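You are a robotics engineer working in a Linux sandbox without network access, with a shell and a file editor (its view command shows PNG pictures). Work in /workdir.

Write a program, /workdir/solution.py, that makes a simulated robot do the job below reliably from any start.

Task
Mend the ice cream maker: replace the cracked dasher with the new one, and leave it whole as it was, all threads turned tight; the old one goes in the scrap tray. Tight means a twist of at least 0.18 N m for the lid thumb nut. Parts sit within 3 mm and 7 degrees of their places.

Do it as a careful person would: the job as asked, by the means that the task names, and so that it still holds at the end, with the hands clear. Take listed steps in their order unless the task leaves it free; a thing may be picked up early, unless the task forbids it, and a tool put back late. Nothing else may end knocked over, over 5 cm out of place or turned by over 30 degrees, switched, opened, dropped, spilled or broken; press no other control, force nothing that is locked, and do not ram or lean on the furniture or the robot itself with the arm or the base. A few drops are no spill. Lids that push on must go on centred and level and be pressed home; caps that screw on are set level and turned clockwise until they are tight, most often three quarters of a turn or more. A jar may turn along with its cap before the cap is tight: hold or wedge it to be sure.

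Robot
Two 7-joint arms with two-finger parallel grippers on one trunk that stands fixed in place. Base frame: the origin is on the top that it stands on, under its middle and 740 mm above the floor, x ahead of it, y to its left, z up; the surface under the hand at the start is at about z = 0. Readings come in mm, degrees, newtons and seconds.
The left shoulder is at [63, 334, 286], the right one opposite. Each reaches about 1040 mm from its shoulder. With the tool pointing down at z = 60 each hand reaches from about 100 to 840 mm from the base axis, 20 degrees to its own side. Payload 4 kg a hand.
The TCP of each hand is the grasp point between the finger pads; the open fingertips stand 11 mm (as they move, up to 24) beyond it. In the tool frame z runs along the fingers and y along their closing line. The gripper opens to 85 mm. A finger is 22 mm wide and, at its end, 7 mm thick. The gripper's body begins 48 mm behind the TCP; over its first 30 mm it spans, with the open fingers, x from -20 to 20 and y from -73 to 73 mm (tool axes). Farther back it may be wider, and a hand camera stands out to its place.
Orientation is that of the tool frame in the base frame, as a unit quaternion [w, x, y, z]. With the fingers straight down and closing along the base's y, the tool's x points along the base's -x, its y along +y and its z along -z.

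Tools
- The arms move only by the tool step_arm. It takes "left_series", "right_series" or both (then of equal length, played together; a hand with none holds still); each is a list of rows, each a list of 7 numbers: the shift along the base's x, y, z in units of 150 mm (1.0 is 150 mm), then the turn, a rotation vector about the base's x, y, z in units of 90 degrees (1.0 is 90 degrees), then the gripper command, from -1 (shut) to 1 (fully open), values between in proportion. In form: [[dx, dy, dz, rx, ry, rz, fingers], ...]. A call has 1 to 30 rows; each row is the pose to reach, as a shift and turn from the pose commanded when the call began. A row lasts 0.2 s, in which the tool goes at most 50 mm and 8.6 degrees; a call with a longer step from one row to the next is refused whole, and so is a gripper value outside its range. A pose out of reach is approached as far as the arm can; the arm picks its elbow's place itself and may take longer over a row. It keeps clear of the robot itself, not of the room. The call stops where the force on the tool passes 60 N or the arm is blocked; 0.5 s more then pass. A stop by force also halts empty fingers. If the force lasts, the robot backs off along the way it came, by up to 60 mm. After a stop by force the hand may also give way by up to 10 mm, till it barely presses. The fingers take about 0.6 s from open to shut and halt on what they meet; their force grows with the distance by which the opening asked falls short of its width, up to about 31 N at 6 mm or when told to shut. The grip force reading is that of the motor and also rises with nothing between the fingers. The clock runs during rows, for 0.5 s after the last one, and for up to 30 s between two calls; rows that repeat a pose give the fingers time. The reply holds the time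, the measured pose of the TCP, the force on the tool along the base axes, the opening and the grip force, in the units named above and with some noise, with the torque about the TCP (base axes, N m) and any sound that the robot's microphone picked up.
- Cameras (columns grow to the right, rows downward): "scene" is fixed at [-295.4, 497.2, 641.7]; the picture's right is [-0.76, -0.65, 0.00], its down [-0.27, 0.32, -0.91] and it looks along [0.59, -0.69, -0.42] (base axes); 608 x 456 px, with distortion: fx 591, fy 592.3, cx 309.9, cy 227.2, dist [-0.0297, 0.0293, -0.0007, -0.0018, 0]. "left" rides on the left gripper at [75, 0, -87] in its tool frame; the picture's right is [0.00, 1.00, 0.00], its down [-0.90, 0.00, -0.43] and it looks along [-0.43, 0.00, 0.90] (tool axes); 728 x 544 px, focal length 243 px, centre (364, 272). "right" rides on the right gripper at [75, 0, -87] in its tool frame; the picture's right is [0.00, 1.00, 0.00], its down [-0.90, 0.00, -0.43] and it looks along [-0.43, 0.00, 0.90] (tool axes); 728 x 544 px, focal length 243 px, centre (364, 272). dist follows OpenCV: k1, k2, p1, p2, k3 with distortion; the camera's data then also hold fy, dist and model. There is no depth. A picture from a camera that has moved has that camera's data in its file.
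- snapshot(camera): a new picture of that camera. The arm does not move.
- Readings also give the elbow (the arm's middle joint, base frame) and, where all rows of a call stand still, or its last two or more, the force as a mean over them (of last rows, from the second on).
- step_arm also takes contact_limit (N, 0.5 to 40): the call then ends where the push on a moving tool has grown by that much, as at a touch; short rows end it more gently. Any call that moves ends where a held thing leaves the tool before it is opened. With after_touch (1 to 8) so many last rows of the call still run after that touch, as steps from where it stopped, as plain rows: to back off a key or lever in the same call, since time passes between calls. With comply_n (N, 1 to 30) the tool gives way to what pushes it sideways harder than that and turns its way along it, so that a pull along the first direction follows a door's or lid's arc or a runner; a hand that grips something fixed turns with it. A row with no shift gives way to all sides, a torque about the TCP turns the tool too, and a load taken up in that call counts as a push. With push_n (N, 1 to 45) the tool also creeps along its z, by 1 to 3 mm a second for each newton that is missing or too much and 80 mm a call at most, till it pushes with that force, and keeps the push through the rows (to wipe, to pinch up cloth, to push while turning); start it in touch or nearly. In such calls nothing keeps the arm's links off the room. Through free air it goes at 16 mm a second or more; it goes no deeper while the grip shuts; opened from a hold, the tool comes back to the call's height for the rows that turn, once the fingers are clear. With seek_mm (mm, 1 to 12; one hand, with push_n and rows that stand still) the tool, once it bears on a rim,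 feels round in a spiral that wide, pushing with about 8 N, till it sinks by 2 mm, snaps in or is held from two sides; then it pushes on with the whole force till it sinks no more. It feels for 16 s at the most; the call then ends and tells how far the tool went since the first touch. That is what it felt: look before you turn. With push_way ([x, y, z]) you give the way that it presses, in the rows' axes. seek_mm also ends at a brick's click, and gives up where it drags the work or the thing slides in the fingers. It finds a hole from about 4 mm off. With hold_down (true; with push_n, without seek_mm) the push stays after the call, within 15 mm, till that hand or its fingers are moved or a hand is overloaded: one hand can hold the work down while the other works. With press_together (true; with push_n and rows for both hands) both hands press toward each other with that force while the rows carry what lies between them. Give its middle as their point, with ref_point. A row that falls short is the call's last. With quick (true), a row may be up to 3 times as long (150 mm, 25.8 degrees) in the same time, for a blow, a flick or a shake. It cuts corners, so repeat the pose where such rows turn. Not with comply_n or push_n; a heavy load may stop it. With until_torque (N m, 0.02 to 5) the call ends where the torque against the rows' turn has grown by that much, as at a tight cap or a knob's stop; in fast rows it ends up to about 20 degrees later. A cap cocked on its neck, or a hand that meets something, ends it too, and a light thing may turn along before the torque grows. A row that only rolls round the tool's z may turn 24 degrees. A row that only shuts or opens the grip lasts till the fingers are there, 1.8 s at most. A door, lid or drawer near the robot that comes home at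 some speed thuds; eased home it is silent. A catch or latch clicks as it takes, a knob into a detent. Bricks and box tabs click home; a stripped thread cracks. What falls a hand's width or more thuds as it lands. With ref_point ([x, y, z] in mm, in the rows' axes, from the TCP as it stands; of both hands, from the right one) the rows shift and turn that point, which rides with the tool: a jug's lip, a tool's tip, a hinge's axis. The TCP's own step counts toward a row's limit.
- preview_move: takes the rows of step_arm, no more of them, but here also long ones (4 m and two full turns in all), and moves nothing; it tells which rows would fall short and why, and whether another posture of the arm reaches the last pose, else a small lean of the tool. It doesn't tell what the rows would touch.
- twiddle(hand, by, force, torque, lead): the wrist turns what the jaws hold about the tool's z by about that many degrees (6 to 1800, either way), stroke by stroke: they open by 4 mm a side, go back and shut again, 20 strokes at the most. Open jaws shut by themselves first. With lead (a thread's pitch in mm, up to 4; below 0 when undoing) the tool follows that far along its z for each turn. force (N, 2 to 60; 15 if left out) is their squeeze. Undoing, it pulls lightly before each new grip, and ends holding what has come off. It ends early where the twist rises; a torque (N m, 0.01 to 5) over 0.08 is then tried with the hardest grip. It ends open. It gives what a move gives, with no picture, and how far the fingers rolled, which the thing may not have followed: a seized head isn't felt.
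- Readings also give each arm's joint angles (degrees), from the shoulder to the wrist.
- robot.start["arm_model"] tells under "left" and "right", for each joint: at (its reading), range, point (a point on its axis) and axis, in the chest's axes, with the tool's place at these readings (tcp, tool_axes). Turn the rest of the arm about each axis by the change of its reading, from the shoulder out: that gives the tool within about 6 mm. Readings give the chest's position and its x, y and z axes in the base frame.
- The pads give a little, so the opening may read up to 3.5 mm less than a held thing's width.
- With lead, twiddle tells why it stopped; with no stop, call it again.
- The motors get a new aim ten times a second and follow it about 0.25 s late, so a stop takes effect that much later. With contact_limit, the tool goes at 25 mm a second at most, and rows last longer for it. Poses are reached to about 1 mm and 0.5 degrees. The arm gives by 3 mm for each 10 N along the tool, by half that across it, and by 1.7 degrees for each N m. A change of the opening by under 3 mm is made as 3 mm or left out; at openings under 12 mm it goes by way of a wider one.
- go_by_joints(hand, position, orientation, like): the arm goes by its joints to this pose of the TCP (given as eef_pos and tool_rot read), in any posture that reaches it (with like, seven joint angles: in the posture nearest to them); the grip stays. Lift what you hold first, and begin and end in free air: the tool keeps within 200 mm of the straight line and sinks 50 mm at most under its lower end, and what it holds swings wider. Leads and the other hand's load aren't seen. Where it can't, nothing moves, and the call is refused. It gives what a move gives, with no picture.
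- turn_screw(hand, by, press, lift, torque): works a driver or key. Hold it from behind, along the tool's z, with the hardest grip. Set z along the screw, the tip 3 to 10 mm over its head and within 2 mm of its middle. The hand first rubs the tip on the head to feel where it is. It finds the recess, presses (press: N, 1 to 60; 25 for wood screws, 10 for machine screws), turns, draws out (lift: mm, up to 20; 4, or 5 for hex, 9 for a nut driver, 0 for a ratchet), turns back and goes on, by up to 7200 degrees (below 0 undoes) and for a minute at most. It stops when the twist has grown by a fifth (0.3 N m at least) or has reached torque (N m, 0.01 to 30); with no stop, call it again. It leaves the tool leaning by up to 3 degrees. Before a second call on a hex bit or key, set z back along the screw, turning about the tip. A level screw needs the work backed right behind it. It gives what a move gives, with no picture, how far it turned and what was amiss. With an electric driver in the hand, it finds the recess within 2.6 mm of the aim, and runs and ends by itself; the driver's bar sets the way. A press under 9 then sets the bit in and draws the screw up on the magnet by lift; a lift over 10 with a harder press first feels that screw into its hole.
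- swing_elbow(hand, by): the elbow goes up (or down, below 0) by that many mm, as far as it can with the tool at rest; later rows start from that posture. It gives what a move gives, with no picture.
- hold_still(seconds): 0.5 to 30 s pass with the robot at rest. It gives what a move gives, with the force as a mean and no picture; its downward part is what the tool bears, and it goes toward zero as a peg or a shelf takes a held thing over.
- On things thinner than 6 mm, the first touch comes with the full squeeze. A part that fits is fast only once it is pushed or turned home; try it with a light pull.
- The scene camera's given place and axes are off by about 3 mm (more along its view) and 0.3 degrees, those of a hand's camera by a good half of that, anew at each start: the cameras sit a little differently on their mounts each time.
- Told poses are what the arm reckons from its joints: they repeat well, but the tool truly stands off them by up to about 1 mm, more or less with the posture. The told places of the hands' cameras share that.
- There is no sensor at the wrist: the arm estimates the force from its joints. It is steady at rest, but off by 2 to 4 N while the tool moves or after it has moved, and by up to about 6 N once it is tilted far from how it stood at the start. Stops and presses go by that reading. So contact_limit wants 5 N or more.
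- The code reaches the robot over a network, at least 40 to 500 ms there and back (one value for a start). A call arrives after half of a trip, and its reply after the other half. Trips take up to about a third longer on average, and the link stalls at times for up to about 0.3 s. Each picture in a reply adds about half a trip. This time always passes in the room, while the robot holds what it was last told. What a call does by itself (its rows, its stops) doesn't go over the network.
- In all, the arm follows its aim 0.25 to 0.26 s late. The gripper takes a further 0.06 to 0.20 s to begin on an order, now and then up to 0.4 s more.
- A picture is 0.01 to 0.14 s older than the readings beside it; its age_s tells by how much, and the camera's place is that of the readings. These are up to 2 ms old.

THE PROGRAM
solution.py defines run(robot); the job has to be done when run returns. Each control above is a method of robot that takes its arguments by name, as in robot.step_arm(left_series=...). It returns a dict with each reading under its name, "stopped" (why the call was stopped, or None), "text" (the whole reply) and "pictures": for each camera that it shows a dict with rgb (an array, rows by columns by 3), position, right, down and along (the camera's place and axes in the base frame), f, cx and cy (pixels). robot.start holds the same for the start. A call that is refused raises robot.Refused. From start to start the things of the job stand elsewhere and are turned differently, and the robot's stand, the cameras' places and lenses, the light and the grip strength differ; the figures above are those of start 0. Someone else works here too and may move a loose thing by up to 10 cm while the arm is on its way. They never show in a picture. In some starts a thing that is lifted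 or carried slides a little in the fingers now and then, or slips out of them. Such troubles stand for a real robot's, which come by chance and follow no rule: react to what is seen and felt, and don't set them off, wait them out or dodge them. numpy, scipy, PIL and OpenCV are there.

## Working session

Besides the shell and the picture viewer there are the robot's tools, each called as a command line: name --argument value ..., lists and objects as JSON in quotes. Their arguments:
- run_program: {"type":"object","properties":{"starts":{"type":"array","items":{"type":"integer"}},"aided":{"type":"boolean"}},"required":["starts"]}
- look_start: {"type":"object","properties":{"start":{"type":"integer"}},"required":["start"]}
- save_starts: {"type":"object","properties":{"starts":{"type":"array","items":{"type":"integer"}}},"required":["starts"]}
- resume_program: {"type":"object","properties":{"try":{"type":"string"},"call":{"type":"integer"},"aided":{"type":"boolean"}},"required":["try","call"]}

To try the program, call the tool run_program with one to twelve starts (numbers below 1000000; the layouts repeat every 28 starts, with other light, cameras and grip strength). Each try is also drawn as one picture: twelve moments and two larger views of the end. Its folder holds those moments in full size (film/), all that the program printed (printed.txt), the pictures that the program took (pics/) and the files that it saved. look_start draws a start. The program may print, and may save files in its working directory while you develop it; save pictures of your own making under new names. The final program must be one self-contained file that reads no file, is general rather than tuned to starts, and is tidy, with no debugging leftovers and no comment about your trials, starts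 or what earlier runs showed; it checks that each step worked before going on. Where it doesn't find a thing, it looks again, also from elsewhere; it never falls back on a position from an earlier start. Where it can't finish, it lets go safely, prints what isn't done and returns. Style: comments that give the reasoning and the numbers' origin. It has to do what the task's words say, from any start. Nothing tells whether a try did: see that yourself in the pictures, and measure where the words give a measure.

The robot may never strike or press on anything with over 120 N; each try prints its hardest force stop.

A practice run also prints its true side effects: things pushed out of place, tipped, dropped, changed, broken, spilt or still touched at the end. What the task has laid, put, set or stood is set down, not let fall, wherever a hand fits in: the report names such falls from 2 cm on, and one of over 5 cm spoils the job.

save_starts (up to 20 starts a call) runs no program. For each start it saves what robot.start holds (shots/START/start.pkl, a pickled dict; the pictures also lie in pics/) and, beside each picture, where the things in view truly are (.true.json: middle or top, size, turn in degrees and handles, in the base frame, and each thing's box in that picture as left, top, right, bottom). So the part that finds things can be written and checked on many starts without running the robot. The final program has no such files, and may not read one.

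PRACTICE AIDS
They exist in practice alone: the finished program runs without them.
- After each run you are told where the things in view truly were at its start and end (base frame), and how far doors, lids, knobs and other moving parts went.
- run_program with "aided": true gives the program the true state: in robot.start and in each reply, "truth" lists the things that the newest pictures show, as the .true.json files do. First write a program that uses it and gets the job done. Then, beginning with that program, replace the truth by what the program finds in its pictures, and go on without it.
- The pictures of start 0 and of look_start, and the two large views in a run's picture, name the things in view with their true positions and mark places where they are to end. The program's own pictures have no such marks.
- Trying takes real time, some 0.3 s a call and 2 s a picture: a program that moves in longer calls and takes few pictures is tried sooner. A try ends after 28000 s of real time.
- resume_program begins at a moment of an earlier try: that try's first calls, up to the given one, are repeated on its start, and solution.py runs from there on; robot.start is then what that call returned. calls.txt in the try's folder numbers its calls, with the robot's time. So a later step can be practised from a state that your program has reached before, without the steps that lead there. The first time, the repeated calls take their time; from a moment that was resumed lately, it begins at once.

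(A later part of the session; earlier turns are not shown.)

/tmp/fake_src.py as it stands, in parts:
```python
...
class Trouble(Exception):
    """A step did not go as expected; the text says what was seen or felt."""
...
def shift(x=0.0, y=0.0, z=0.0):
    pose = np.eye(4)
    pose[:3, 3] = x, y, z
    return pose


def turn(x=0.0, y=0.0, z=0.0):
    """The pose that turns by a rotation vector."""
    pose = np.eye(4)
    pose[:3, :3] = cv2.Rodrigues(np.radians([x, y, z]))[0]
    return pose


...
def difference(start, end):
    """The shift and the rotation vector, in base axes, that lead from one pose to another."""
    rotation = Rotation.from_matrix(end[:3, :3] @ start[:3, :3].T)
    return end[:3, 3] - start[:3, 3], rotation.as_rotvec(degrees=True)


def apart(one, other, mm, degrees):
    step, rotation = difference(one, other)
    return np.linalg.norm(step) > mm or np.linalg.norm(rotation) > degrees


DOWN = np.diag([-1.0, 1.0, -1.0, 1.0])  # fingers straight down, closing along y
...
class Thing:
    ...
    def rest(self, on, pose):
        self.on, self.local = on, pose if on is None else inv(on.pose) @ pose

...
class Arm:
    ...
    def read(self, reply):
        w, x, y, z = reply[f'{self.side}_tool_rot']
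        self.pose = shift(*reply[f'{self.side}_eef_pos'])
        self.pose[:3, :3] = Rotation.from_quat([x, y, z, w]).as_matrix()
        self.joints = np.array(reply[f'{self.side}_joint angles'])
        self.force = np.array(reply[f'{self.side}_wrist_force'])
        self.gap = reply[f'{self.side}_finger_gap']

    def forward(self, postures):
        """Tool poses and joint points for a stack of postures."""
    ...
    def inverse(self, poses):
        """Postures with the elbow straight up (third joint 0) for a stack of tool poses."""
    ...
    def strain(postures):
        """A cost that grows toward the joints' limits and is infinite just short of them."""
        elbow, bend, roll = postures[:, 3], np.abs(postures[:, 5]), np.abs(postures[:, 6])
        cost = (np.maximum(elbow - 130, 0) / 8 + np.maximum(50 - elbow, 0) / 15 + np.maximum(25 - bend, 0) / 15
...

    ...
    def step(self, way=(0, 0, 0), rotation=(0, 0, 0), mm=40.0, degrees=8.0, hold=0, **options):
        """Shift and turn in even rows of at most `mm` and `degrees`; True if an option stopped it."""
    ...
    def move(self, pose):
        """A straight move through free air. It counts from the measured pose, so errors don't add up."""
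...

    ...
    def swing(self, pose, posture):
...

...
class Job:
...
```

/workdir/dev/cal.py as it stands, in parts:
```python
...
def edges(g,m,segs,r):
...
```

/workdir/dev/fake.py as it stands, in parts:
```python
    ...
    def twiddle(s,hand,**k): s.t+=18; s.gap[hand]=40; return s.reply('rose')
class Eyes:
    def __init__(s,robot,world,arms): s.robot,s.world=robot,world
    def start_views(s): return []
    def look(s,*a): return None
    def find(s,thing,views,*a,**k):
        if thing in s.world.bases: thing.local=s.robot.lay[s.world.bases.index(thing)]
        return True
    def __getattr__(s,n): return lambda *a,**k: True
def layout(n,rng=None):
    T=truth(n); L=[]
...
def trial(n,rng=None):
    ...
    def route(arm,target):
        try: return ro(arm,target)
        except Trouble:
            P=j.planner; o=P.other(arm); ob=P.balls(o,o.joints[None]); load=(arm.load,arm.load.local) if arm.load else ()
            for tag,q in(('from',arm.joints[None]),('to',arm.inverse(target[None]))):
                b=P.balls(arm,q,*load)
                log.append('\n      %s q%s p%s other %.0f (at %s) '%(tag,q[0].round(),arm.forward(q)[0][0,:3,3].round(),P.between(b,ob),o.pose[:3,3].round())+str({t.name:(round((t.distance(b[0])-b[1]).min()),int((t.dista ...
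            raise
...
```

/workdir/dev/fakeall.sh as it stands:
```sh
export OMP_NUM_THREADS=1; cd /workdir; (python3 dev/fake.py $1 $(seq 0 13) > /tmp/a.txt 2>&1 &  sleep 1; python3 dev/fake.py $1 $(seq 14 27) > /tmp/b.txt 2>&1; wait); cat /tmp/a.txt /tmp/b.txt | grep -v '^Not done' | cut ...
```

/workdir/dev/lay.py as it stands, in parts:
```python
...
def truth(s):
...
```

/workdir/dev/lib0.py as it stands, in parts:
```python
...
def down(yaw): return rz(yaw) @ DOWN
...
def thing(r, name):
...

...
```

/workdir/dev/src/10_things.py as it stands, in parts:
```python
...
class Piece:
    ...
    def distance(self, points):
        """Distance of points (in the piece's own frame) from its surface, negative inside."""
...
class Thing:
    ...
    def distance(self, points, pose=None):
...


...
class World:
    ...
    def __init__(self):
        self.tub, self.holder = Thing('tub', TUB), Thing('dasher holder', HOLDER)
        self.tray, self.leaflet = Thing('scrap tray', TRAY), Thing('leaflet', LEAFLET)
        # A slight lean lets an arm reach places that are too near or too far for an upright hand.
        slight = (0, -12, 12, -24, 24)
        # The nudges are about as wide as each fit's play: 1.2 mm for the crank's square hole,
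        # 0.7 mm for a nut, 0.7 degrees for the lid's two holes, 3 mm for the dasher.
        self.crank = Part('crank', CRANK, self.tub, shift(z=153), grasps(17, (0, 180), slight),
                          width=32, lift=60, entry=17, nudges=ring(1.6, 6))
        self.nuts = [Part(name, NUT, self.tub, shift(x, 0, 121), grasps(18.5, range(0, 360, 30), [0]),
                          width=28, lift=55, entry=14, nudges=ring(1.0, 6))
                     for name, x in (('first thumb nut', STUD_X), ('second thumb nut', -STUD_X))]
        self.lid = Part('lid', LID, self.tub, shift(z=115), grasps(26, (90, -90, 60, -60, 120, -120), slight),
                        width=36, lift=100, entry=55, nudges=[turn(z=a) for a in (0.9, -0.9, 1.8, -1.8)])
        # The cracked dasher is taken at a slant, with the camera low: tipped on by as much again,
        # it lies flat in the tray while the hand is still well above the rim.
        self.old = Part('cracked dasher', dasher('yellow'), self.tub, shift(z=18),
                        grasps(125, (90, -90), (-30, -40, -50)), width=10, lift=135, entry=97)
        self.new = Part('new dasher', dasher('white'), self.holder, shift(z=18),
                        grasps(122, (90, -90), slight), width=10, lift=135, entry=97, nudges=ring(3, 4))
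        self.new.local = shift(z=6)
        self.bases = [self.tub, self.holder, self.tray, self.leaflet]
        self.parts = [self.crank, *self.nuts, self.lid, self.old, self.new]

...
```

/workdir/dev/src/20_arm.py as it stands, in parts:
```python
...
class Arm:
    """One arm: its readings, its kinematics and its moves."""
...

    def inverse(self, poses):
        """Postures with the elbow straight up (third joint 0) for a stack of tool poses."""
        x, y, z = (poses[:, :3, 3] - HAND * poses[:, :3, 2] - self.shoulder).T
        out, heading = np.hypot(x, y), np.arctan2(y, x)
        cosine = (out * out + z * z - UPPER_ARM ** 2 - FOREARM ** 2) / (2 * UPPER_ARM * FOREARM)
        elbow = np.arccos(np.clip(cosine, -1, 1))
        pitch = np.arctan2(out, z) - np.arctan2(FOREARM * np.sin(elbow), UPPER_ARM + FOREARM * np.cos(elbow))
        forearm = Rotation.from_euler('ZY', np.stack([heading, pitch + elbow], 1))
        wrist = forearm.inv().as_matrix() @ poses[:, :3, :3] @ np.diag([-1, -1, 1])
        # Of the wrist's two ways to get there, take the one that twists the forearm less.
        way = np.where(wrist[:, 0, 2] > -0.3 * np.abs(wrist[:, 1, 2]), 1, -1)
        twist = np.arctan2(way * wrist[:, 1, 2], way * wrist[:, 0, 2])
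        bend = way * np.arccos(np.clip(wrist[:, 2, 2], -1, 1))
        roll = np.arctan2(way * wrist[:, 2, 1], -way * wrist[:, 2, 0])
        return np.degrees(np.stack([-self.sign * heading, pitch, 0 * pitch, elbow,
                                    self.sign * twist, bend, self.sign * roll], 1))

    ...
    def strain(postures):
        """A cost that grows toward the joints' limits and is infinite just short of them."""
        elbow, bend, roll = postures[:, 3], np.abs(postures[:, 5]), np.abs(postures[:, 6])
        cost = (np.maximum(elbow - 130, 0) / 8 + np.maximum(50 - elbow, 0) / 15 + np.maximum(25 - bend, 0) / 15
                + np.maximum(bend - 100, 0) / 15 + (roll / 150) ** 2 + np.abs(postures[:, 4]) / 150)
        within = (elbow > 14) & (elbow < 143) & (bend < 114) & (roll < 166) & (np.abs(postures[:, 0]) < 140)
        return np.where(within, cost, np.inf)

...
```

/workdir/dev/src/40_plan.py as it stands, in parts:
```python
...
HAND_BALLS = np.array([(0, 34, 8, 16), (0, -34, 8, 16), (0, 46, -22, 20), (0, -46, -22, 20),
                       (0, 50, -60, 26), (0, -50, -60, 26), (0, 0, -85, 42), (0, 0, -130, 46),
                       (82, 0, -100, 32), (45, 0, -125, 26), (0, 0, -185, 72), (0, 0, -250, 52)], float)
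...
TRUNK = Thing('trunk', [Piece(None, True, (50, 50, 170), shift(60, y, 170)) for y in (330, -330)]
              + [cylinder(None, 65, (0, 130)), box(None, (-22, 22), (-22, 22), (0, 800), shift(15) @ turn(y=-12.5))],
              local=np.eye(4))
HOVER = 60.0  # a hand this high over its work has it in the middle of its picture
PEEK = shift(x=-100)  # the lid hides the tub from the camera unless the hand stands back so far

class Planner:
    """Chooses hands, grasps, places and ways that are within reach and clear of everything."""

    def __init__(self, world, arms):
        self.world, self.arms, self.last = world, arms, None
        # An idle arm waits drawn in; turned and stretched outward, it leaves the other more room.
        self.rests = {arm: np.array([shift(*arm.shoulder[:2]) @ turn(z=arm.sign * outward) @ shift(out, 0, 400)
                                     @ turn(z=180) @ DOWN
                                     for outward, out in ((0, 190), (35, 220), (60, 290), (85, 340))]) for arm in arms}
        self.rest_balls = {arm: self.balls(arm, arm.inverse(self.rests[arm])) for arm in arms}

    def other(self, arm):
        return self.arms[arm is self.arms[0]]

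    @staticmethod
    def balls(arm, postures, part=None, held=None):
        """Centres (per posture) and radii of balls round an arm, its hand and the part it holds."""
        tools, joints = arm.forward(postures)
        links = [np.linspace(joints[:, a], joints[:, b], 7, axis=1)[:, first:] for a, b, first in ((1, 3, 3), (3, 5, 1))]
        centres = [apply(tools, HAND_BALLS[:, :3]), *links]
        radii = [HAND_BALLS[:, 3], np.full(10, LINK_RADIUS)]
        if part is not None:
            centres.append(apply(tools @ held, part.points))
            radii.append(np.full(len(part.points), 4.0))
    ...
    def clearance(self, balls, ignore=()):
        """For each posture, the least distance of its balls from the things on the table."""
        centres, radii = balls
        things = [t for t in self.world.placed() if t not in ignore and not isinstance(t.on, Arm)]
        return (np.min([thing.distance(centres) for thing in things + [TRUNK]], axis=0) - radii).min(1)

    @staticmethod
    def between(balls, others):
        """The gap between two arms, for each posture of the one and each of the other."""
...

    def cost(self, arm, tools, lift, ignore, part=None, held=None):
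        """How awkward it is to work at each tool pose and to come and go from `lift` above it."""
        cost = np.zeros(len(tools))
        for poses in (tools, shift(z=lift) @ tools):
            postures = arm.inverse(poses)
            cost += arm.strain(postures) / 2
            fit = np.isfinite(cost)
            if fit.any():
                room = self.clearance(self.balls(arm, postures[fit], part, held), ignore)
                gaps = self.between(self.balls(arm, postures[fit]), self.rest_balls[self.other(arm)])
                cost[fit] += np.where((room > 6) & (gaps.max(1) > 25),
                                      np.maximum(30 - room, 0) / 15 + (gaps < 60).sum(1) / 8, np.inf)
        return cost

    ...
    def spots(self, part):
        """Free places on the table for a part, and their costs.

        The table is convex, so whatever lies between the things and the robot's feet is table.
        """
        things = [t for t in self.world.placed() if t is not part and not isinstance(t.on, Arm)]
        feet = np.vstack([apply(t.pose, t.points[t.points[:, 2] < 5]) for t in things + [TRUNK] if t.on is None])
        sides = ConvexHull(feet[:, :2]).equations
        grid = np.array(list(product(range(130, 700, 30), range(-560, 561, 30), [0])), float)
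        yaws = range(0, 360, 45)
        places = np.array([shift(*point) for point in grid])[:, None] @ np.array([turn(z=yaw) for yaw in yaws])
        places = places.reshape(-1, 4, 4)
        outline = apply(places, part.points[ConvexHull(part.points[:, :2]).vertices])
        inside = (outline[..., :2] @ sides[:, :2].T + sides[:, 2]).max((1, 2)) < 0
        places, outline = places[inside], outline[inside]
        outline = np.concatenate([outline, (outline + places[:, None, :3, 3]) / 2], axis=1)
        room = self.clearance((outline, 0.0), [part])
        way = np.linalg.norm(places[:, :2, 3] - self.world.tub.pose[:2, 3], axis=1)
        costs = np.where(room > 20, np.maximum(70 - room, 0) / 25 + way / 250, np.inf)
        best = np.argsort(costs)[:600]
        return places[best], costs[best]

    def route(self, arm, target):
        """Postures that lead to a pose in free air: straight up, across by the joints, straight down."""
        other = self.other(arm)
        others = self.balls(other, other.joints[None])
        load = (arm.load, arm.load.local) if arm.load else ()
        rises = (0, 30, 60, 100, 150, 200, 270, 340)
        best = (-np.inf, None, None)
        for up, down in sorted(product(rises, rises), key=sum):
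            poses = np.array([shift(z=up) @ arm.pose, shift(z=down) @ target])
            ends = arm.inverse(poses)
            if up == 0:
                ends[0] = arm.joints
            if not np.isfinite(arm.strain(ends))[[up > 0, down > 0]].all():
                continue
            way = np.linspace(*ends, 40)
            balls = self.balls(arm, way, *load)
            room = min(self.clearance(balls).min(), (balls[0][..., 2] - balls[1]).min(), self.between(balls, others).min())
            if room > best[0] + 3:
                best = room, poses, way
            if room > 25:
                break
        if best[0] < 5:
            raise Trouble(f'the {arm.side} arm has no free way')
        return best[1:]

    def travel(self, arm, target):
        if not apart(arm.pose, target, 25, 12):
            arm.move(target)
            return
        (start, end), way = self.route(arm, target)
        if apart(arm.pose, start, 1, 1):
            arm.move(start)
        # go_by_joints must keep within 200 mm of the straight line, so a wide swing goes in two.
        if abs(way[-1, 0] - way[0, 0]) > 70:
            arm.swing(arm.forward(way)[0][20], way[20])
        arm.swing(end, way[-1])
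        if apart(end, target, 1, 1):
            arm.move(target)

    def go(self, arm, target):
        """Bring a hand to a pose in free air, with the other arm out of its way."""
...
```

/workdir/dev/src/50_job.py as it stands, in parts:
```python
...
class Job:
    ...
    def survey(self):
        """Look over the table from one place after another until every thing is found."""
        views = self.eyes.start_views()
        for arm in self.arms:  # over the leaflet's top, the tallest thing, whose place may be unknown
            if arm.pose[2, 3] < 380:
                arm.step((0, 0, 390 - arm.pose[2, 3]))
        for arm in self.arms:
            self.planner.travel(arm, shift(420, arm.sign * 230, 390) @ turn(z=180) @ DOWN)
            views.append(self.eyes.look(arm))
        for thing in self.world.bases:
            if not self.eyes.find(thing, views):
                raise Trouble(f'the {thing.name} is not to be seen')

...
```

View /workdir/dev/m1.png

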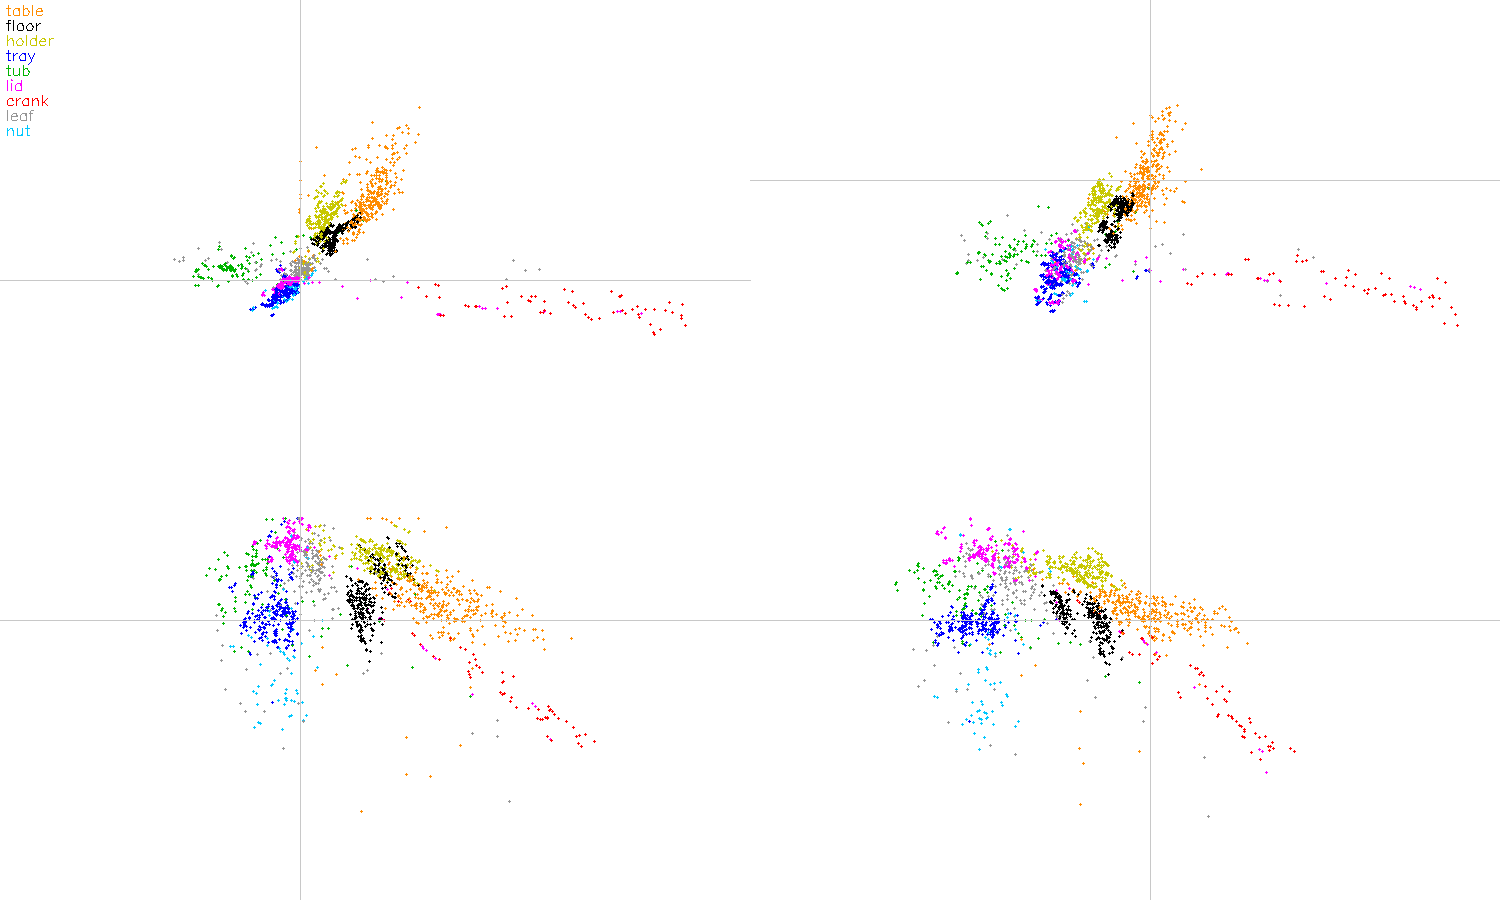

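```bash
cd /workdir; cat > dev/src/30_vision.py <<'E'

# --------------------------------------------------------------------------------------- vision

CAMERA = np.array([[0, -0.9027, -0.4303, 74.53], [1, 0, 0, 0.08], [0, -0.4303, 0.9027, -87.17], [0, 0, 0, 1]])


def ramp(values, low, high):
    return np.clip((values - low) / (high - low), 0, 1)


class View:
    def __init__(self, picture, arm):
        self.rgb, self.focal = picture['rgb'].astype(np.float32), picture['f']
        self.centre = np.array([picture['cx'], picture['cy']]) - 0.5
        self.arm, self.tool, self.gap = arm, arm.pose.copy(), arm.gap
        self.camera = self.tool @ CAMERA

    def project(self, points):
        local = (points - self.camera[:3, 3]) @ self.camera[:3, :3]
        return local[..., :2] / np.maximum(local[..., 2:], 1) * self.focal + self.centre


def table_outline(views):
    grid = np.dstack([*np.mgrid[0:1100:10, -900:900:10], np.zeros((110, 180))])
    seen = np.zeros(grid.shape[:2], np.uint8)
    for view in views:
        r, g, b = np.moveaxis(np.log(cv2.GaussianBlur(view.rgb, (0, 0), 2) + 10), 2, 0)
        warm = (r - g > 0.1) & (g - b > 0.15)
        if warm.mean() < 0.05:
            continue
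        wood = warm & (r - b > 0.7 * np.percentile((r - b)[warm], 90))
        flat = cv2.remap(wood.astype(np.uint8), view.project(grid).astype(np.float32), None, cv2.INTER_NEAREST)
        seen |= cv2.morphologyEx(flat, cv2.MORPH_OPEN, np.ones((6, 6)))
    feet = TRUNK.points[TRUNK.points[:, 2] < 10]
    return ConvexHull(np.vstack([grid[seen > 0], feet])[:, :2]).equations


class Eyes:
    def __init__(self, robot, world, arms):
        self.robot, self.world, self.arms = robot, world, arms

    def start_views(self):
        return [View(self.robot.start['pictures'][arm.side], arm) for arm in self.arms]

    def look(self, arm):
        return View(self.robot.snapshot(camera=arm.side)['pictures'][arm.side], arm)

E
python3 - <<'E'
p='dev/src/40_plan.py'
s=open(p).read()
s=s.replace('''        return (np.min([thing.distance(centres) for thing in things + [TRUNK]], axis=0) - radii).min(1)
''','''        room = np.min([thing.distance(centres) for thing in things + [TRUNK]], axis=0) - radii
        return room.min(1)

    def inset(self, points):
        """How far points lie within the table's edges."""
        return -(points[..., :2] @ self.world.table[:, :2].T + self.world.table[:, 2]).max(-1)

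    def room(self, balls, ignore=()):
        """Like clearance, and the hand is to stay over the table: a wall may stand at any edge."""
        count = len(HAND_BALLS)
        return np.minimum(self.clearance(balls, ignore), (self.inset(balls[0][:, :count]) - balls[1][:count]).min(1))
''')
s=s.replace("room = self.clearance(self.balls(arm, postures[fit], part, held), ignore)","room = self.room(self.balls(arm, postures[fit], part, held), ignore)")
s=s.replace('''        cost = np.zeros(len(tools))
        for poses in (tools, shift(z=lift) @ tools):
            postures = arm.inverse(poses)
''','''        low, high = arm.inverse(tools), arm.inverse(shift(z=lift) @ tools)
        cost = np.where(np.abs(high - low).max(1) < WRIST_FLIP, 0.0, np.inf)
        for postures in (low, high):
''')
s=s.replace("HOVER = 60.0","WRIST_FLIP = 50.0  # degrees; postures further apart than this are not joined by a straight move\nHOVER = 60.0")
a=s.index('        """Free places on the table'); b=s.index("        grid = np.array(list(product(range(130")
s=s[:a]+'        """Free places on the table for a part, and their costs."""\n'+s[b:]
s=s.replace("range(130, 700, 30), range(-560, 561, 30)","range(160, 760, 30), range(-690, 691, 30)")
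s=s.replace("inside = (outline[..., :2] @ sides[:, :2].T + sides[:, 2]).max((1, 2)) < 0","inside = self.inset(outline).min(1) > 50")
a=s.index("    def route("); b=s.index("    def go(")
s=s[:a]+'''    def route(self, arm, target):
        """Poses and postures that lead to a pose in free air: straight up, across by the joints
        (if need be by way of a high place in front of the arm) and straight down."""
        other = self.other(arm)
        others = self.balls(other, other.joints[None])
        load = (arm.load, arm.load.local) if arm.load else ()

        def above(pose, posture):
            stops = [(0, pose, posture)]
            for rise in (40, 80, 130, 190, 260):
                higher = arm.inverse((shift(z=rise) @ pose)[None])
                lower = arm.inverse(stops[-1][1][None])
                if np.isinf(arm.strain(higher)[0]) or np.abs(higher - lower).max() > WRIST_FLIP:
                    break
                stops.append((rise, shift(z=rise) @ pose, higher[0]))
            return stops

        starts, ends = above(arm.pose, arm.joints), above(target, arm.inverse(target[None])[0])
        middles = [[]]
        for out, z in ((400, 340), (500, 380), (330, 460)):
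            posture = arm.inverse((shift(*arm.shoulder[:2]) @ shift(out, 0, z) @ DOWN)[None])[0]
            posture[[0, 6]] = (arm.inverse(arm.pose[None])[0] + ends[0][2])[[0, 6]] / 2
            middles.append([(300, arm.forward(posture[None])[0][0], posture)])
        ways = [[start, *middle, end] for start, middle, end in product(starts, middles, ends)]

        def room(postures):
            balls = self.balls(arm, postures, *load)
            return min(self.room(balls).min(), (balls[0][..., 2] - balls[1]).min(), self.between(balls, others).min())

        given = room(np.array([arm.joints, ends[0][2]]))  # no way is wider than its own ends
        best, most = None, -np.inf
        for way in sorted(ways, key=lambda way: sum(stop[0] for stop in way)):
            found = min(room(np.linspace(a[2], b[2], 30)) for a, b in zip(way, way[1:]))
            if found > most + 3:
                best, most = way, found
            if found > min(25, given - 3):
                return way
        if most < min(5, given - 3):
            raise Trouble(f'the {arm.side} arm has no free way')
        return best

    def travel(self, arm, target):
        if apart(arm.pose, target, 25, 12):
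            way = self.route(arm, target)
            if way[0][0]:
                arm.move(way[0][1])
            for (_, _, before), (_, pose, posture) in zip(way, way[1:]):
                # go_by_joints must keep within 200 mm of the straight line: a wide swing goes in two.
                halfway = arm.forward((before + posture)[None] / 2)[0][0]
                if np.linalg.norm((halfway - (arm.pose + pose) / 2)[:3, 3]) > 140:
                    arm.swing(halfway, (before + posture) / 2)
                arm.swing(pose, posture)
        if apart(arm.pose, target, 3, 1.5):
            arm.move(target)

'''+s[b:]
open(p,'w').write(s)
p='dev/src/50_job.py'
s=open(p).read()
a=s.index("        views = self.eyes.start_views()"); b=s.index("        for thing in self.world.bases:")
s=s[:a]+'''        views = self.eyes.start_views()
        self.world.table = table_outline(views)
        for arm in self.arms:  # up and back from the leaflet's top, whose place is not known yet
            if arm.pose[2, 3] < 360:
                arm.step((*(arm.shoulder[:2] - arm.pose[:2, 3]) / 6, 370 - arm.pose[2, 3]))
        for arm in sorted(self.arms, key=lambda arm: arm.sign * arm.pose[1, 3]):
            self.planner.travel(arm, shift(340, arm.sign * 200, 390) @ turn(z=180) @ DOWN)
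            views.append(self.eyes.look(arm))
        self.world.table = table_outline([view for view in views if view])
'''+s[b:]
open(p,'w').write(s)
p='dev/src/10_things.py'
s=open(p).read()
s=s.replace("        self.bases = [","        self.table = None  # its edges, as rows (outward normal x, y, offset)\n        self.bases = [")
open(p,'w').write(s)
s=open('dev/fake.py').read()
s=s.replace("class Eyes:\n    def __init__(s,robot,world,arms): s.robot,s.world=robot,world\n    def start_views(s): return []\n","class Eyes(Eyes):\n    def follow(s,*a,**k): return True\n").replace("P.between(b,ob)","P.between(b,ob).min()").replace("    def __getattr__(s,n): return lambda *a,**k: True\n","").replace("+str({t.name","+'room %.0f'%P.room(b)[0]+str({t.name")
open('dev/fake.py','w').write(s)
E
bash dev/fakeall.sh
```

```text
0 sim 488 cpu 5 R0 R0 R0 R0 R40 R12 R0 R0 R0 R0 []
1 sim 505 cpu 5 L0 L0 R0 R0 L50 R0 R0 L0 R0 L0 []
2 sim 496 cpu 5 L0 L0 L0 L0 R50 R12 L0 L0 L0 L0 []
3 sim 251 cpu 4 R0 R0 L0 R0 R50 
    FAIL put in the new dasher: neither hand can take the new dasher and bring it to its place [(array([ 330., -184.]), -105), (array([ 193., -469.]), -104), (array([319.,  99.]), -99), (array([ 623., -120.]), -92)] []
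4 sim 491 cpu 4 L0 L0 L0 L0 R50 R0 L0 L0 L0 L0 []
5 sim 502 cpu 5 R0 L0 L0 L0 R50 R0 L0 L0 L0 R0 []
6 sim 510 cpu 4 R0 L0 L0 L0 R50 R12 L0 L0 L0 R0 []
7 sim 486 cpu 5 L0 L0 L0 L0 L50 L0 L0 L0 L0 L0 []
8 sim 484 cpu 4 R0 R0 R0 R0 R40 R0 R0 R0 R0 R0 []
9 sim 254 cpu 4 R0 R0 R0 R0 R50 
    FAIL put in the new dasher: neither hand can take the new dasher and bring it to its place [(array([308., -78.]), -113), (array([ 196., -417.]), -110), (array([403., 193.]), -107), (array([ 576., -170.]), -102)] []
10 sim 218 cpu 3 R0 R0 R0 L0 
    FAIL lay the cracked dasher in the scrap tray: neither hand can take the cracked dasher and bring it to its place [(array([ 439., -168.]), -98), (array([ 451., -497.]), -74), (array([245.,  71.]), -66), (array([629.,
11 sim 485 cpu 4 R0 R0 R0 R0 R30 R24 R0 R0 R0 R0 []
12 sim 259 cpu 3 R0 L0 R0 R0 R50 
    FAIL put in the new dasher: neither hand can take the new dasher and bring it to its place [(array([ 283., -307.]), -159), (array([ 144., -518.]), -88), (array([278., -69.]), -97), (array([ 588., -205.]), -82)] []
13 sim 486 cpu 5 L0 L0 L0 R0 R50 R12 R0 L0 L0 L0 []
14 sim 491 cpu 6 R0 R0 R0 R0 R40 R0 R0 R0 R0 R0 []
15 sim 521 cpu 5 R0 L0 L0 R0 R50 R0 R0 L0 L0 R0 []
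16 sim 499 cpu 5 R0 L0 R0 R0 R30 R12 R0 L0 R0 R0 []
17 sim 229 cpu 4 R0 R0 R0 R0 R40 
      from q[ 11.  24.   0.  94. -20.  97. -29.] p[ 318. -170.  286.] other 507 (at [240. 456. 400.]) room 34{} 
      to q[ 33.  39.   0. 114.  70. -24. -40.] p[475.  79.  95.] other 394 (at [240. 456. 400.]) room 29{} 
    FAIL lay the cracked dasher in the scrap tray: the right arm has no free way [(array([ 312., -168.]), -112), (array([ 399., -411.]), -88), (array([495., 130.]), -87), (array([ 590., -267.]), -80)] []
18 sim 509 cpu 5 R0 L0 L0 L0 R50 R0 L0 L0 L0 R0 []
19 sim 482 cpu 4 L0 R0 R0 R0 R40 R0 R0 R0 R0 R0 []
20 sim 497 cpu 5 L0 L0 R0 L0 L50 R0 L0 L0 R0 L0 []
21 sim 485 cpu 5 L0 L0 L0 L0 L50 L0 L0 L0 L0 L0 []
22 sim 274 cpu 4 R0 L0 L0 L0 R30 R24 
      from q[ 31.  42.  -0. 128.  69. -47. -12.] p[340.  85.  95.] other 258 (at [250. 330. 400.]) room 44{} 
      to q[-29.   9.   0. 126.  -2.  69.  -4.] p[ 209. -398.  197.] other 572 (at [250. 330. 400.]) room 14{} 
    FAIL put in the new dasher: the right arm has no free way [(array([ 193., -121.]), -126), (array([ 205., -397.]), -125), (array([338., 141.]), -100), (array([ 476., -254.]), -92)] []
23 sim 497 cpu 5 R0 L0 L0 L0 R50 R0 L0 L0 L0 R0 []
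24 sim 520 cpu 5 R0 L0 L0 L0 R50 R0 L0 L0 L0 R0 []
25 sim 516 cpu 5 R0 R0 L0 L0 R50 R12 L0 L0 L0 R0 []
26 sim 248 cpu 4 R0 R0 R0 R0 R40 
    FAIL put in the new dasher: neither hand can take the new dasher and bring it to its place [(array([288., -82.]), -149), (array([ 189., -380.]), -127), (array([321., 256.]), -90), (array([538.,   6.]), -91)] []
27 sim 487 cpu 4 R0 R0 R0 R0 R50 R0 R0 R0 R0 R0 []
```

```bash
cd /workdir; python3 - <<'E'
p='dev/src/20_arm.py'
s=open(p).read()
s=s.replace("def inverse(self, poses):","def inverse(self, poses, like=None):")
s=s.replace("""take the one that twists the forearm less.
        way = np.where(wrist[:, 0, 2] > -0.3 * np.abs(wrist[:, 1, 2]), 1, -1)
""","""keep that of `like`, else twist the forearm less.
        way = np.where((wrist[:, 0, 2] + 0.3 * np.abs(wrist[:, 1, 2]) if like is None else like[..., 5]) > 0, 1, -1)
""")
s=s.replace("& (np.abs(postures[:, 0]) < 140)","& (np.abs(postures[:, [0, 4]]).max(1) < 150)")
open(p,'w').write(s)
p='dev/src/40_plan.py'
s=open(p).read()
s=s.replace("        low, high = arm.inverse(tools), arm.inverse(shift(z=lift) @ tools)\n","        low = arm.inverse(tools)\n        high = arm.inverse(shift(z=lift) @ tools, low)\n")
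s=s.replace("higher = arm.inverse((shift(z=rise) @ pose)[None])","higher = arm.inverse((shift(z=rise) @ pose)[None], posture)").replace("lower = arm.inverse(stops[-1][1][None])","lower = arm.inverse(stops[-1][1][None], posture)")
a=s.index("    def inset("); b=s.index("    @staticmethod\n    def between")
s=s[:a]+'''    def room(self, balls, ignore=()):
        """Like clearance, with a wall at the table's edge behind the leaflet."""
        edges, count = self.world.table, len(HAND_BALLS)
        if self.world.leaflet.local is not None:
            facing = edges[:, :2] @ self.world.leaflet.pose[:2, 1]
            edges = edges[facing >= min(np.cos(np.radians(40)), facing.max())]
        return np.minimum(self.clearance(balls, ignore), (inset(balls[0][:, :count], edges) - balls[1][:count]).min(1))

'''+s[b:]
s=s.replace("self.inset(outline)","inset(outline, self.world.table)")
s=s.replace("class Planner:",'''def inset(points, edges):
    """How far points lie within a convex outline."""
    return -(points[..., :2] @ edges[:, :2].T + edges[:, 2]).max(-1)


class Planner:''')
open(p,'w').write(s)
E
bash dev/fakeall.sh | grep -v '^[0-9]* sim [45].*\[\]$'
```

```text
1 sim 512 cpu 5 L0 L0 R0 R0 L30 R0 R0 L0 R0 L0 ['LIMIT lay the cracked dasher in the scrap tray left j[7]']
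10 sim 493 cpu 6 R0 R0 R0 L0 R30 R0 L0 R0 R0 R0 ['LIMIT lay the cracked dasher in the scrap tray right j[7]']
```

```bash
cd /workdir; python3 - <<'E'
p='dev/src/20_arm.py'
s=open(p).read()
a=s.index("        elbow, bend, roll = postures"); b=s.index("        return np.where(within")
s=s[:a]+'''        heading, _, _, elbow, twist, bend, roll = np.abs(postures).T
        roll = roll + np.minimum(twist, 40) / 2  # with a twisted forearm the roll drifts in straight moves
        cost = (np.maximum(elbow - 130, 0) / 8 + np.maximum(50 - elbow, 0) / 15 + np.maximum(25 - bend, 0) / 15
                + np.maximum(bend - 100, 0) / 15 + (roll / 150) ** 2 + twist / 150)
        within = (heading < 150) & (elbow > 14) & (elbow < 143) & (twist < 150) & (bend < 114) & (roll < 166)
'''+s[b:]
open(p,'w').write(s)
E
cat > dev/log.py <<'E'


# ================= development only: logging =================
import pickle, time, sys
np.set_printoptions(suppress=True, precision=1, linewidth=250)
_LOG = open('log.txt', 'w'); _LOOKS = []; _S = {'clock': 0, 'n': 0, 'step': ''}
def log(*a): print(*a, file=_LOG, flush=True)
_call = Arm.call
def _where():
    f = sys._getframe(2); n = []
    while f and len(n) < 3:
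        if f.f_code.co_name not in ('step', 'call', 'wrapped'): n.append(f.f_code.co_name)
        f = f.f_back
    return '<'.join(n)
def call(self, control, **a):
    w = _where()
    def wrapped(**a):
        r = control(**a); self.read(r); _S['clock'] = r['clock']; _S['n'] += 1
        extra = [l[:110] for l in r['text'].split('\n') if not l.startswith(('left_', 'right_', 'chest', 'clock', 'left joints', 'right joints'))]
        extra = ['TOUCH' if 'changed by as much' in l else l for l in extra]
        e = Rotation.from_matrix((self.pose @ DOWN)[:3, :3]).as_euler('xyz', degrees=True)
        log('%3d %5.1f' % (_S['n'], r['clock']), self.side[0], w, self.pose[:3, 3], e, 'f', self.force, 'tz', r[self.side + '_torque'][2], 'gap', self.gap, 'q', self.joints.round().astype(int), *extra)
        return r
    return _call(self, wrapped, **a)
Arm.call = call
def _state(world):
    return {t.name: (None if t.on is None else getattr(t.on, 'name', None) or t.on.side, t.local) for t in world.bases + world.parts}
class _Spy:
    def __init__(s, robot): s._r = robot
    def __getattr__(s, n): return getattr(s._r, n)
    def snapshot(s, camera):
        r = s._r.snapshot(camera=camera); _S['n'] += 1; job = _S['job']
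        t = r.get('truth'); _S['truth'] = t = t['things'] if isinstance(t, dict) else t
        p = r['pictures'][camera]; name = 'look%03d.png' % len(_LOOKS)
        cv2.imwrite(name, np.ascontiguousarray(p['rgb'][..., ::-1]))
        _LOOKS.append(dict(file=name, camera=camera, picture={k: v for k, v in p.items() if k != 'rgb'}, truth=t, step=_S['step'], where=_where(), call=_S['n'],
                           state=_state(job.world), table=job.world.table, arms={a.side: (a.pose, a.gap, a.joints, a.opening) for a in job.arms}))
        pickle.dump(_LOOKS, open('looks.pkl', 'wb')); log('%3d LOOK' % _S['n'], name, camera, _where())
        return r
_attempt = Job.attempt
def attempt(self, name, step, *a):
    _S['step'] = name; log('====', name, 'call', _S['n'])
    def step2(*a):
        try: step(*a)
        except Trouble as t: log('!!!! TROUBLE', t); raise
    return _attempt(self, name, step2, *a)
Job.attempt = attempt
def run(robot):
    pickle.dump(dict(robot.start), open('start.pkl', 'wb'))
    job = _S['job'] = Job(_Spy(robot)); t0 = time.process_time()
    job.run(); log('cpu', time.process_time() - t0)
E
cat > dev/aid.py <<'E'


# ================= development only: truth in place of vision =================
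_NAMES = {'tub': 'ice cream tub', 'crank': 'ice cream crank', 'lid': 'ice cream lid', 'first thumb nut': 'lid thumb nut', 'second thumb nut': 'lid thumb nut',
          'dasher holder': 'new dasher', 'scrap tray': 'scrap', 'leaflet': 'ice cream leaflet'}
def true_pose(thing, truth):
    c = []
    for t in truth:
        if t['name'] == _NAMES.get(thing.name, thing.name):
            mid = (thing.low + thing.high) / 2
            P = shift(*t.get('centre', t.get('top'))) @ turn(z=t['yaw']) @ shift(*-mid)
            if not isinstance(thing.on, Arm): P[2, 3] = 0
            c.append((P, t.get('tilt', 0)))
    if thing.local is not None: c.sort(key=lambda P: np.linalg.norm((P[0] - thing.pose)[:3, 3]))
    return c[0] if c else (None, 0)
class Eyes(Eyes):
    def find(s, thing, views):
        t = s.robot.start['truth']; t = t['things'] if isinstance(t, dict) else t
        P = true_pose(thing, sum([l['truth'] for l in _LOOKS[::-1]], []) + t)[0]
        thing.local = P
        return P is not None
    def follow(s, thing, view):
        P, tilt = true_pose(thing, _S['truth'])
        if P is None: log('   not in truth', thing.name); return False
        if 'nut' in thing.name: P[:3, :3] = thing.pose[:3, :3]
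        d = difference(thing.pose, P); log('   truth - believed', thing.name, *d, 'tilt', tilt)
        if np.linalg.norm(d[0]) > 3 and tilt < 30: print('   off', _S['step'], thing.name, *d, tilt)
        if tilt < 30 and (not isinstance(thing.on, Arm) or apart(thing.pose, P, 1.5, 1.5)): thing.rest(thing.on, P)
        return True
E
cat dev/src/[0-9]*.py dev/log.py dev/aid.py > solution.py; OMP_NUM_THREADS=1 python3 dev/fake.py 1 10
```

```text
Not done: lay the cracked dasher in the scrap tray; put in the new dasher; put on the lid; screw the first thumb nut tight; screw the second thumb nut tight; put on the crank.
1 sim 238 cpu 5 L0 L0 R0 R0 L30 
      from q[ 73.  45.   0.  51.  19. 108.  40.] p[ 290. -110.  287.] other 77 (at [ 240. -456.  400.]) room 34{} 
      to q[ -16.   42.    0.  131. -106.   49.  171.] p[516. 230.  94.] other 595 (at [ 240. -456.  400.]) room 29{} 
    FAIL lay the cracked dasher in the scrap tray: the left arm has no free way [(array([ 292., -105.]), -21), (array([ 306., -304.]), -76), (array([550., 187.]), -52), (array([ 572., -176.]), -99)] []
10 sim 493 cpu 5 R0 R0 R0 L0 R30 R0 L0 R0 R0 R0 ['LIMIT lay the cracked dasher in the scrap tray right j[7]']
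```

run_program --starts '[28]' --aided true

```text
start 28: the program ran to its end; ended at 531 s after 236 calls; force stops 0; side effects: ic worn is still touched; picture: runs/015_start28/film.png
truly, at the start (base frame, mm): ice cream tub middle [248.0, -164.0, 68.0], turned -35.0 degrees; new dasher middle [214.0, -418.0, 82.0], turned -71.0 degrees; ice cream lid middle [248.0, -164.0, 134.0], turned -35.0 degrees; ice cream crank middle [267.0, -177.0, 176.0], turned -35.0 degrees; lid thumb nut middle [176.0, -114.0, 132.0], turned -35.0 degrees; lid thumb nut middle [321.0, -214.0, 132.0], turned -35.0 degrees; cracked dasher middle [248.0, -164.0, 94.0], turned -35.0 degrees; scrap top [379.0, 134.0, 4.0], turned -61.0 degrees; ice cream leaflet middle [588.0, -223.0, 133.0], turned -96.0 degrees; scrap tray middle [379.0, 134.0, 15.0], turned -61.0 degrees; dasher holder middle [214.0, -418.0, 11.0], turned -71.0 degrees
truly, at the end (base frame, mm): ice cream tub middle [248.0, -164.0, 68.0], turned -34.0 degrees; new dasher middle [214.0, -418.0, 82.0], turned -71.0 degrees; ice cream lid middle [401.0, -541.0, 19.0], turned 180.0 degrees; ice cream crank middle [250.0, 23.0, 23.0], turned 90.0 degrees; lid thumb nut middle [400.0, -269.0, 11.0], turned -137.0 degrees; lid thumb nut middle [401.0, -119.0, 11.0], turned -38.0 degrees; cracked dasher middle [378.0, 135.0, 296.0], turned 29.0 degrees; scrap top [379.0, 134.0, 4.0], turned -61.0 degrees; scrap tray middle [379.0, 134.0, 15.0], turned -61.0 degrees; ice cream leaflet middle [588.0, -223.0, 133.0], turned -96.0 degrees
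Trying to lay the cracked dasher in the scrap tray: the cracked dasher did not come to rest at the height expected.
Trying to lay the cracked dasher in the scrap tray: the cracked dasher did not come to rest at the height expected.
Trying to lay the cracked dasher in the scrap tray: the cracked dasher did not come to rest at the height expected.
Trying to lay the cracked dasher in the scrap tray: the cracked dasher did not come to rest at the height expected.
Trying to lay the cracked dasher in the scrap tray: the cracked dasher did not come to rest at the height expected.
Trying to lay the cracked dasher in the scrap tray: the cracked dasher did not come to rest at the height expected.
Not done: lay the cracked dasher in the scrap tray; put in the new dasher; put on the lid; screw the first thumb nut tight; screw the second thumb nut tight; put on the crank.
```

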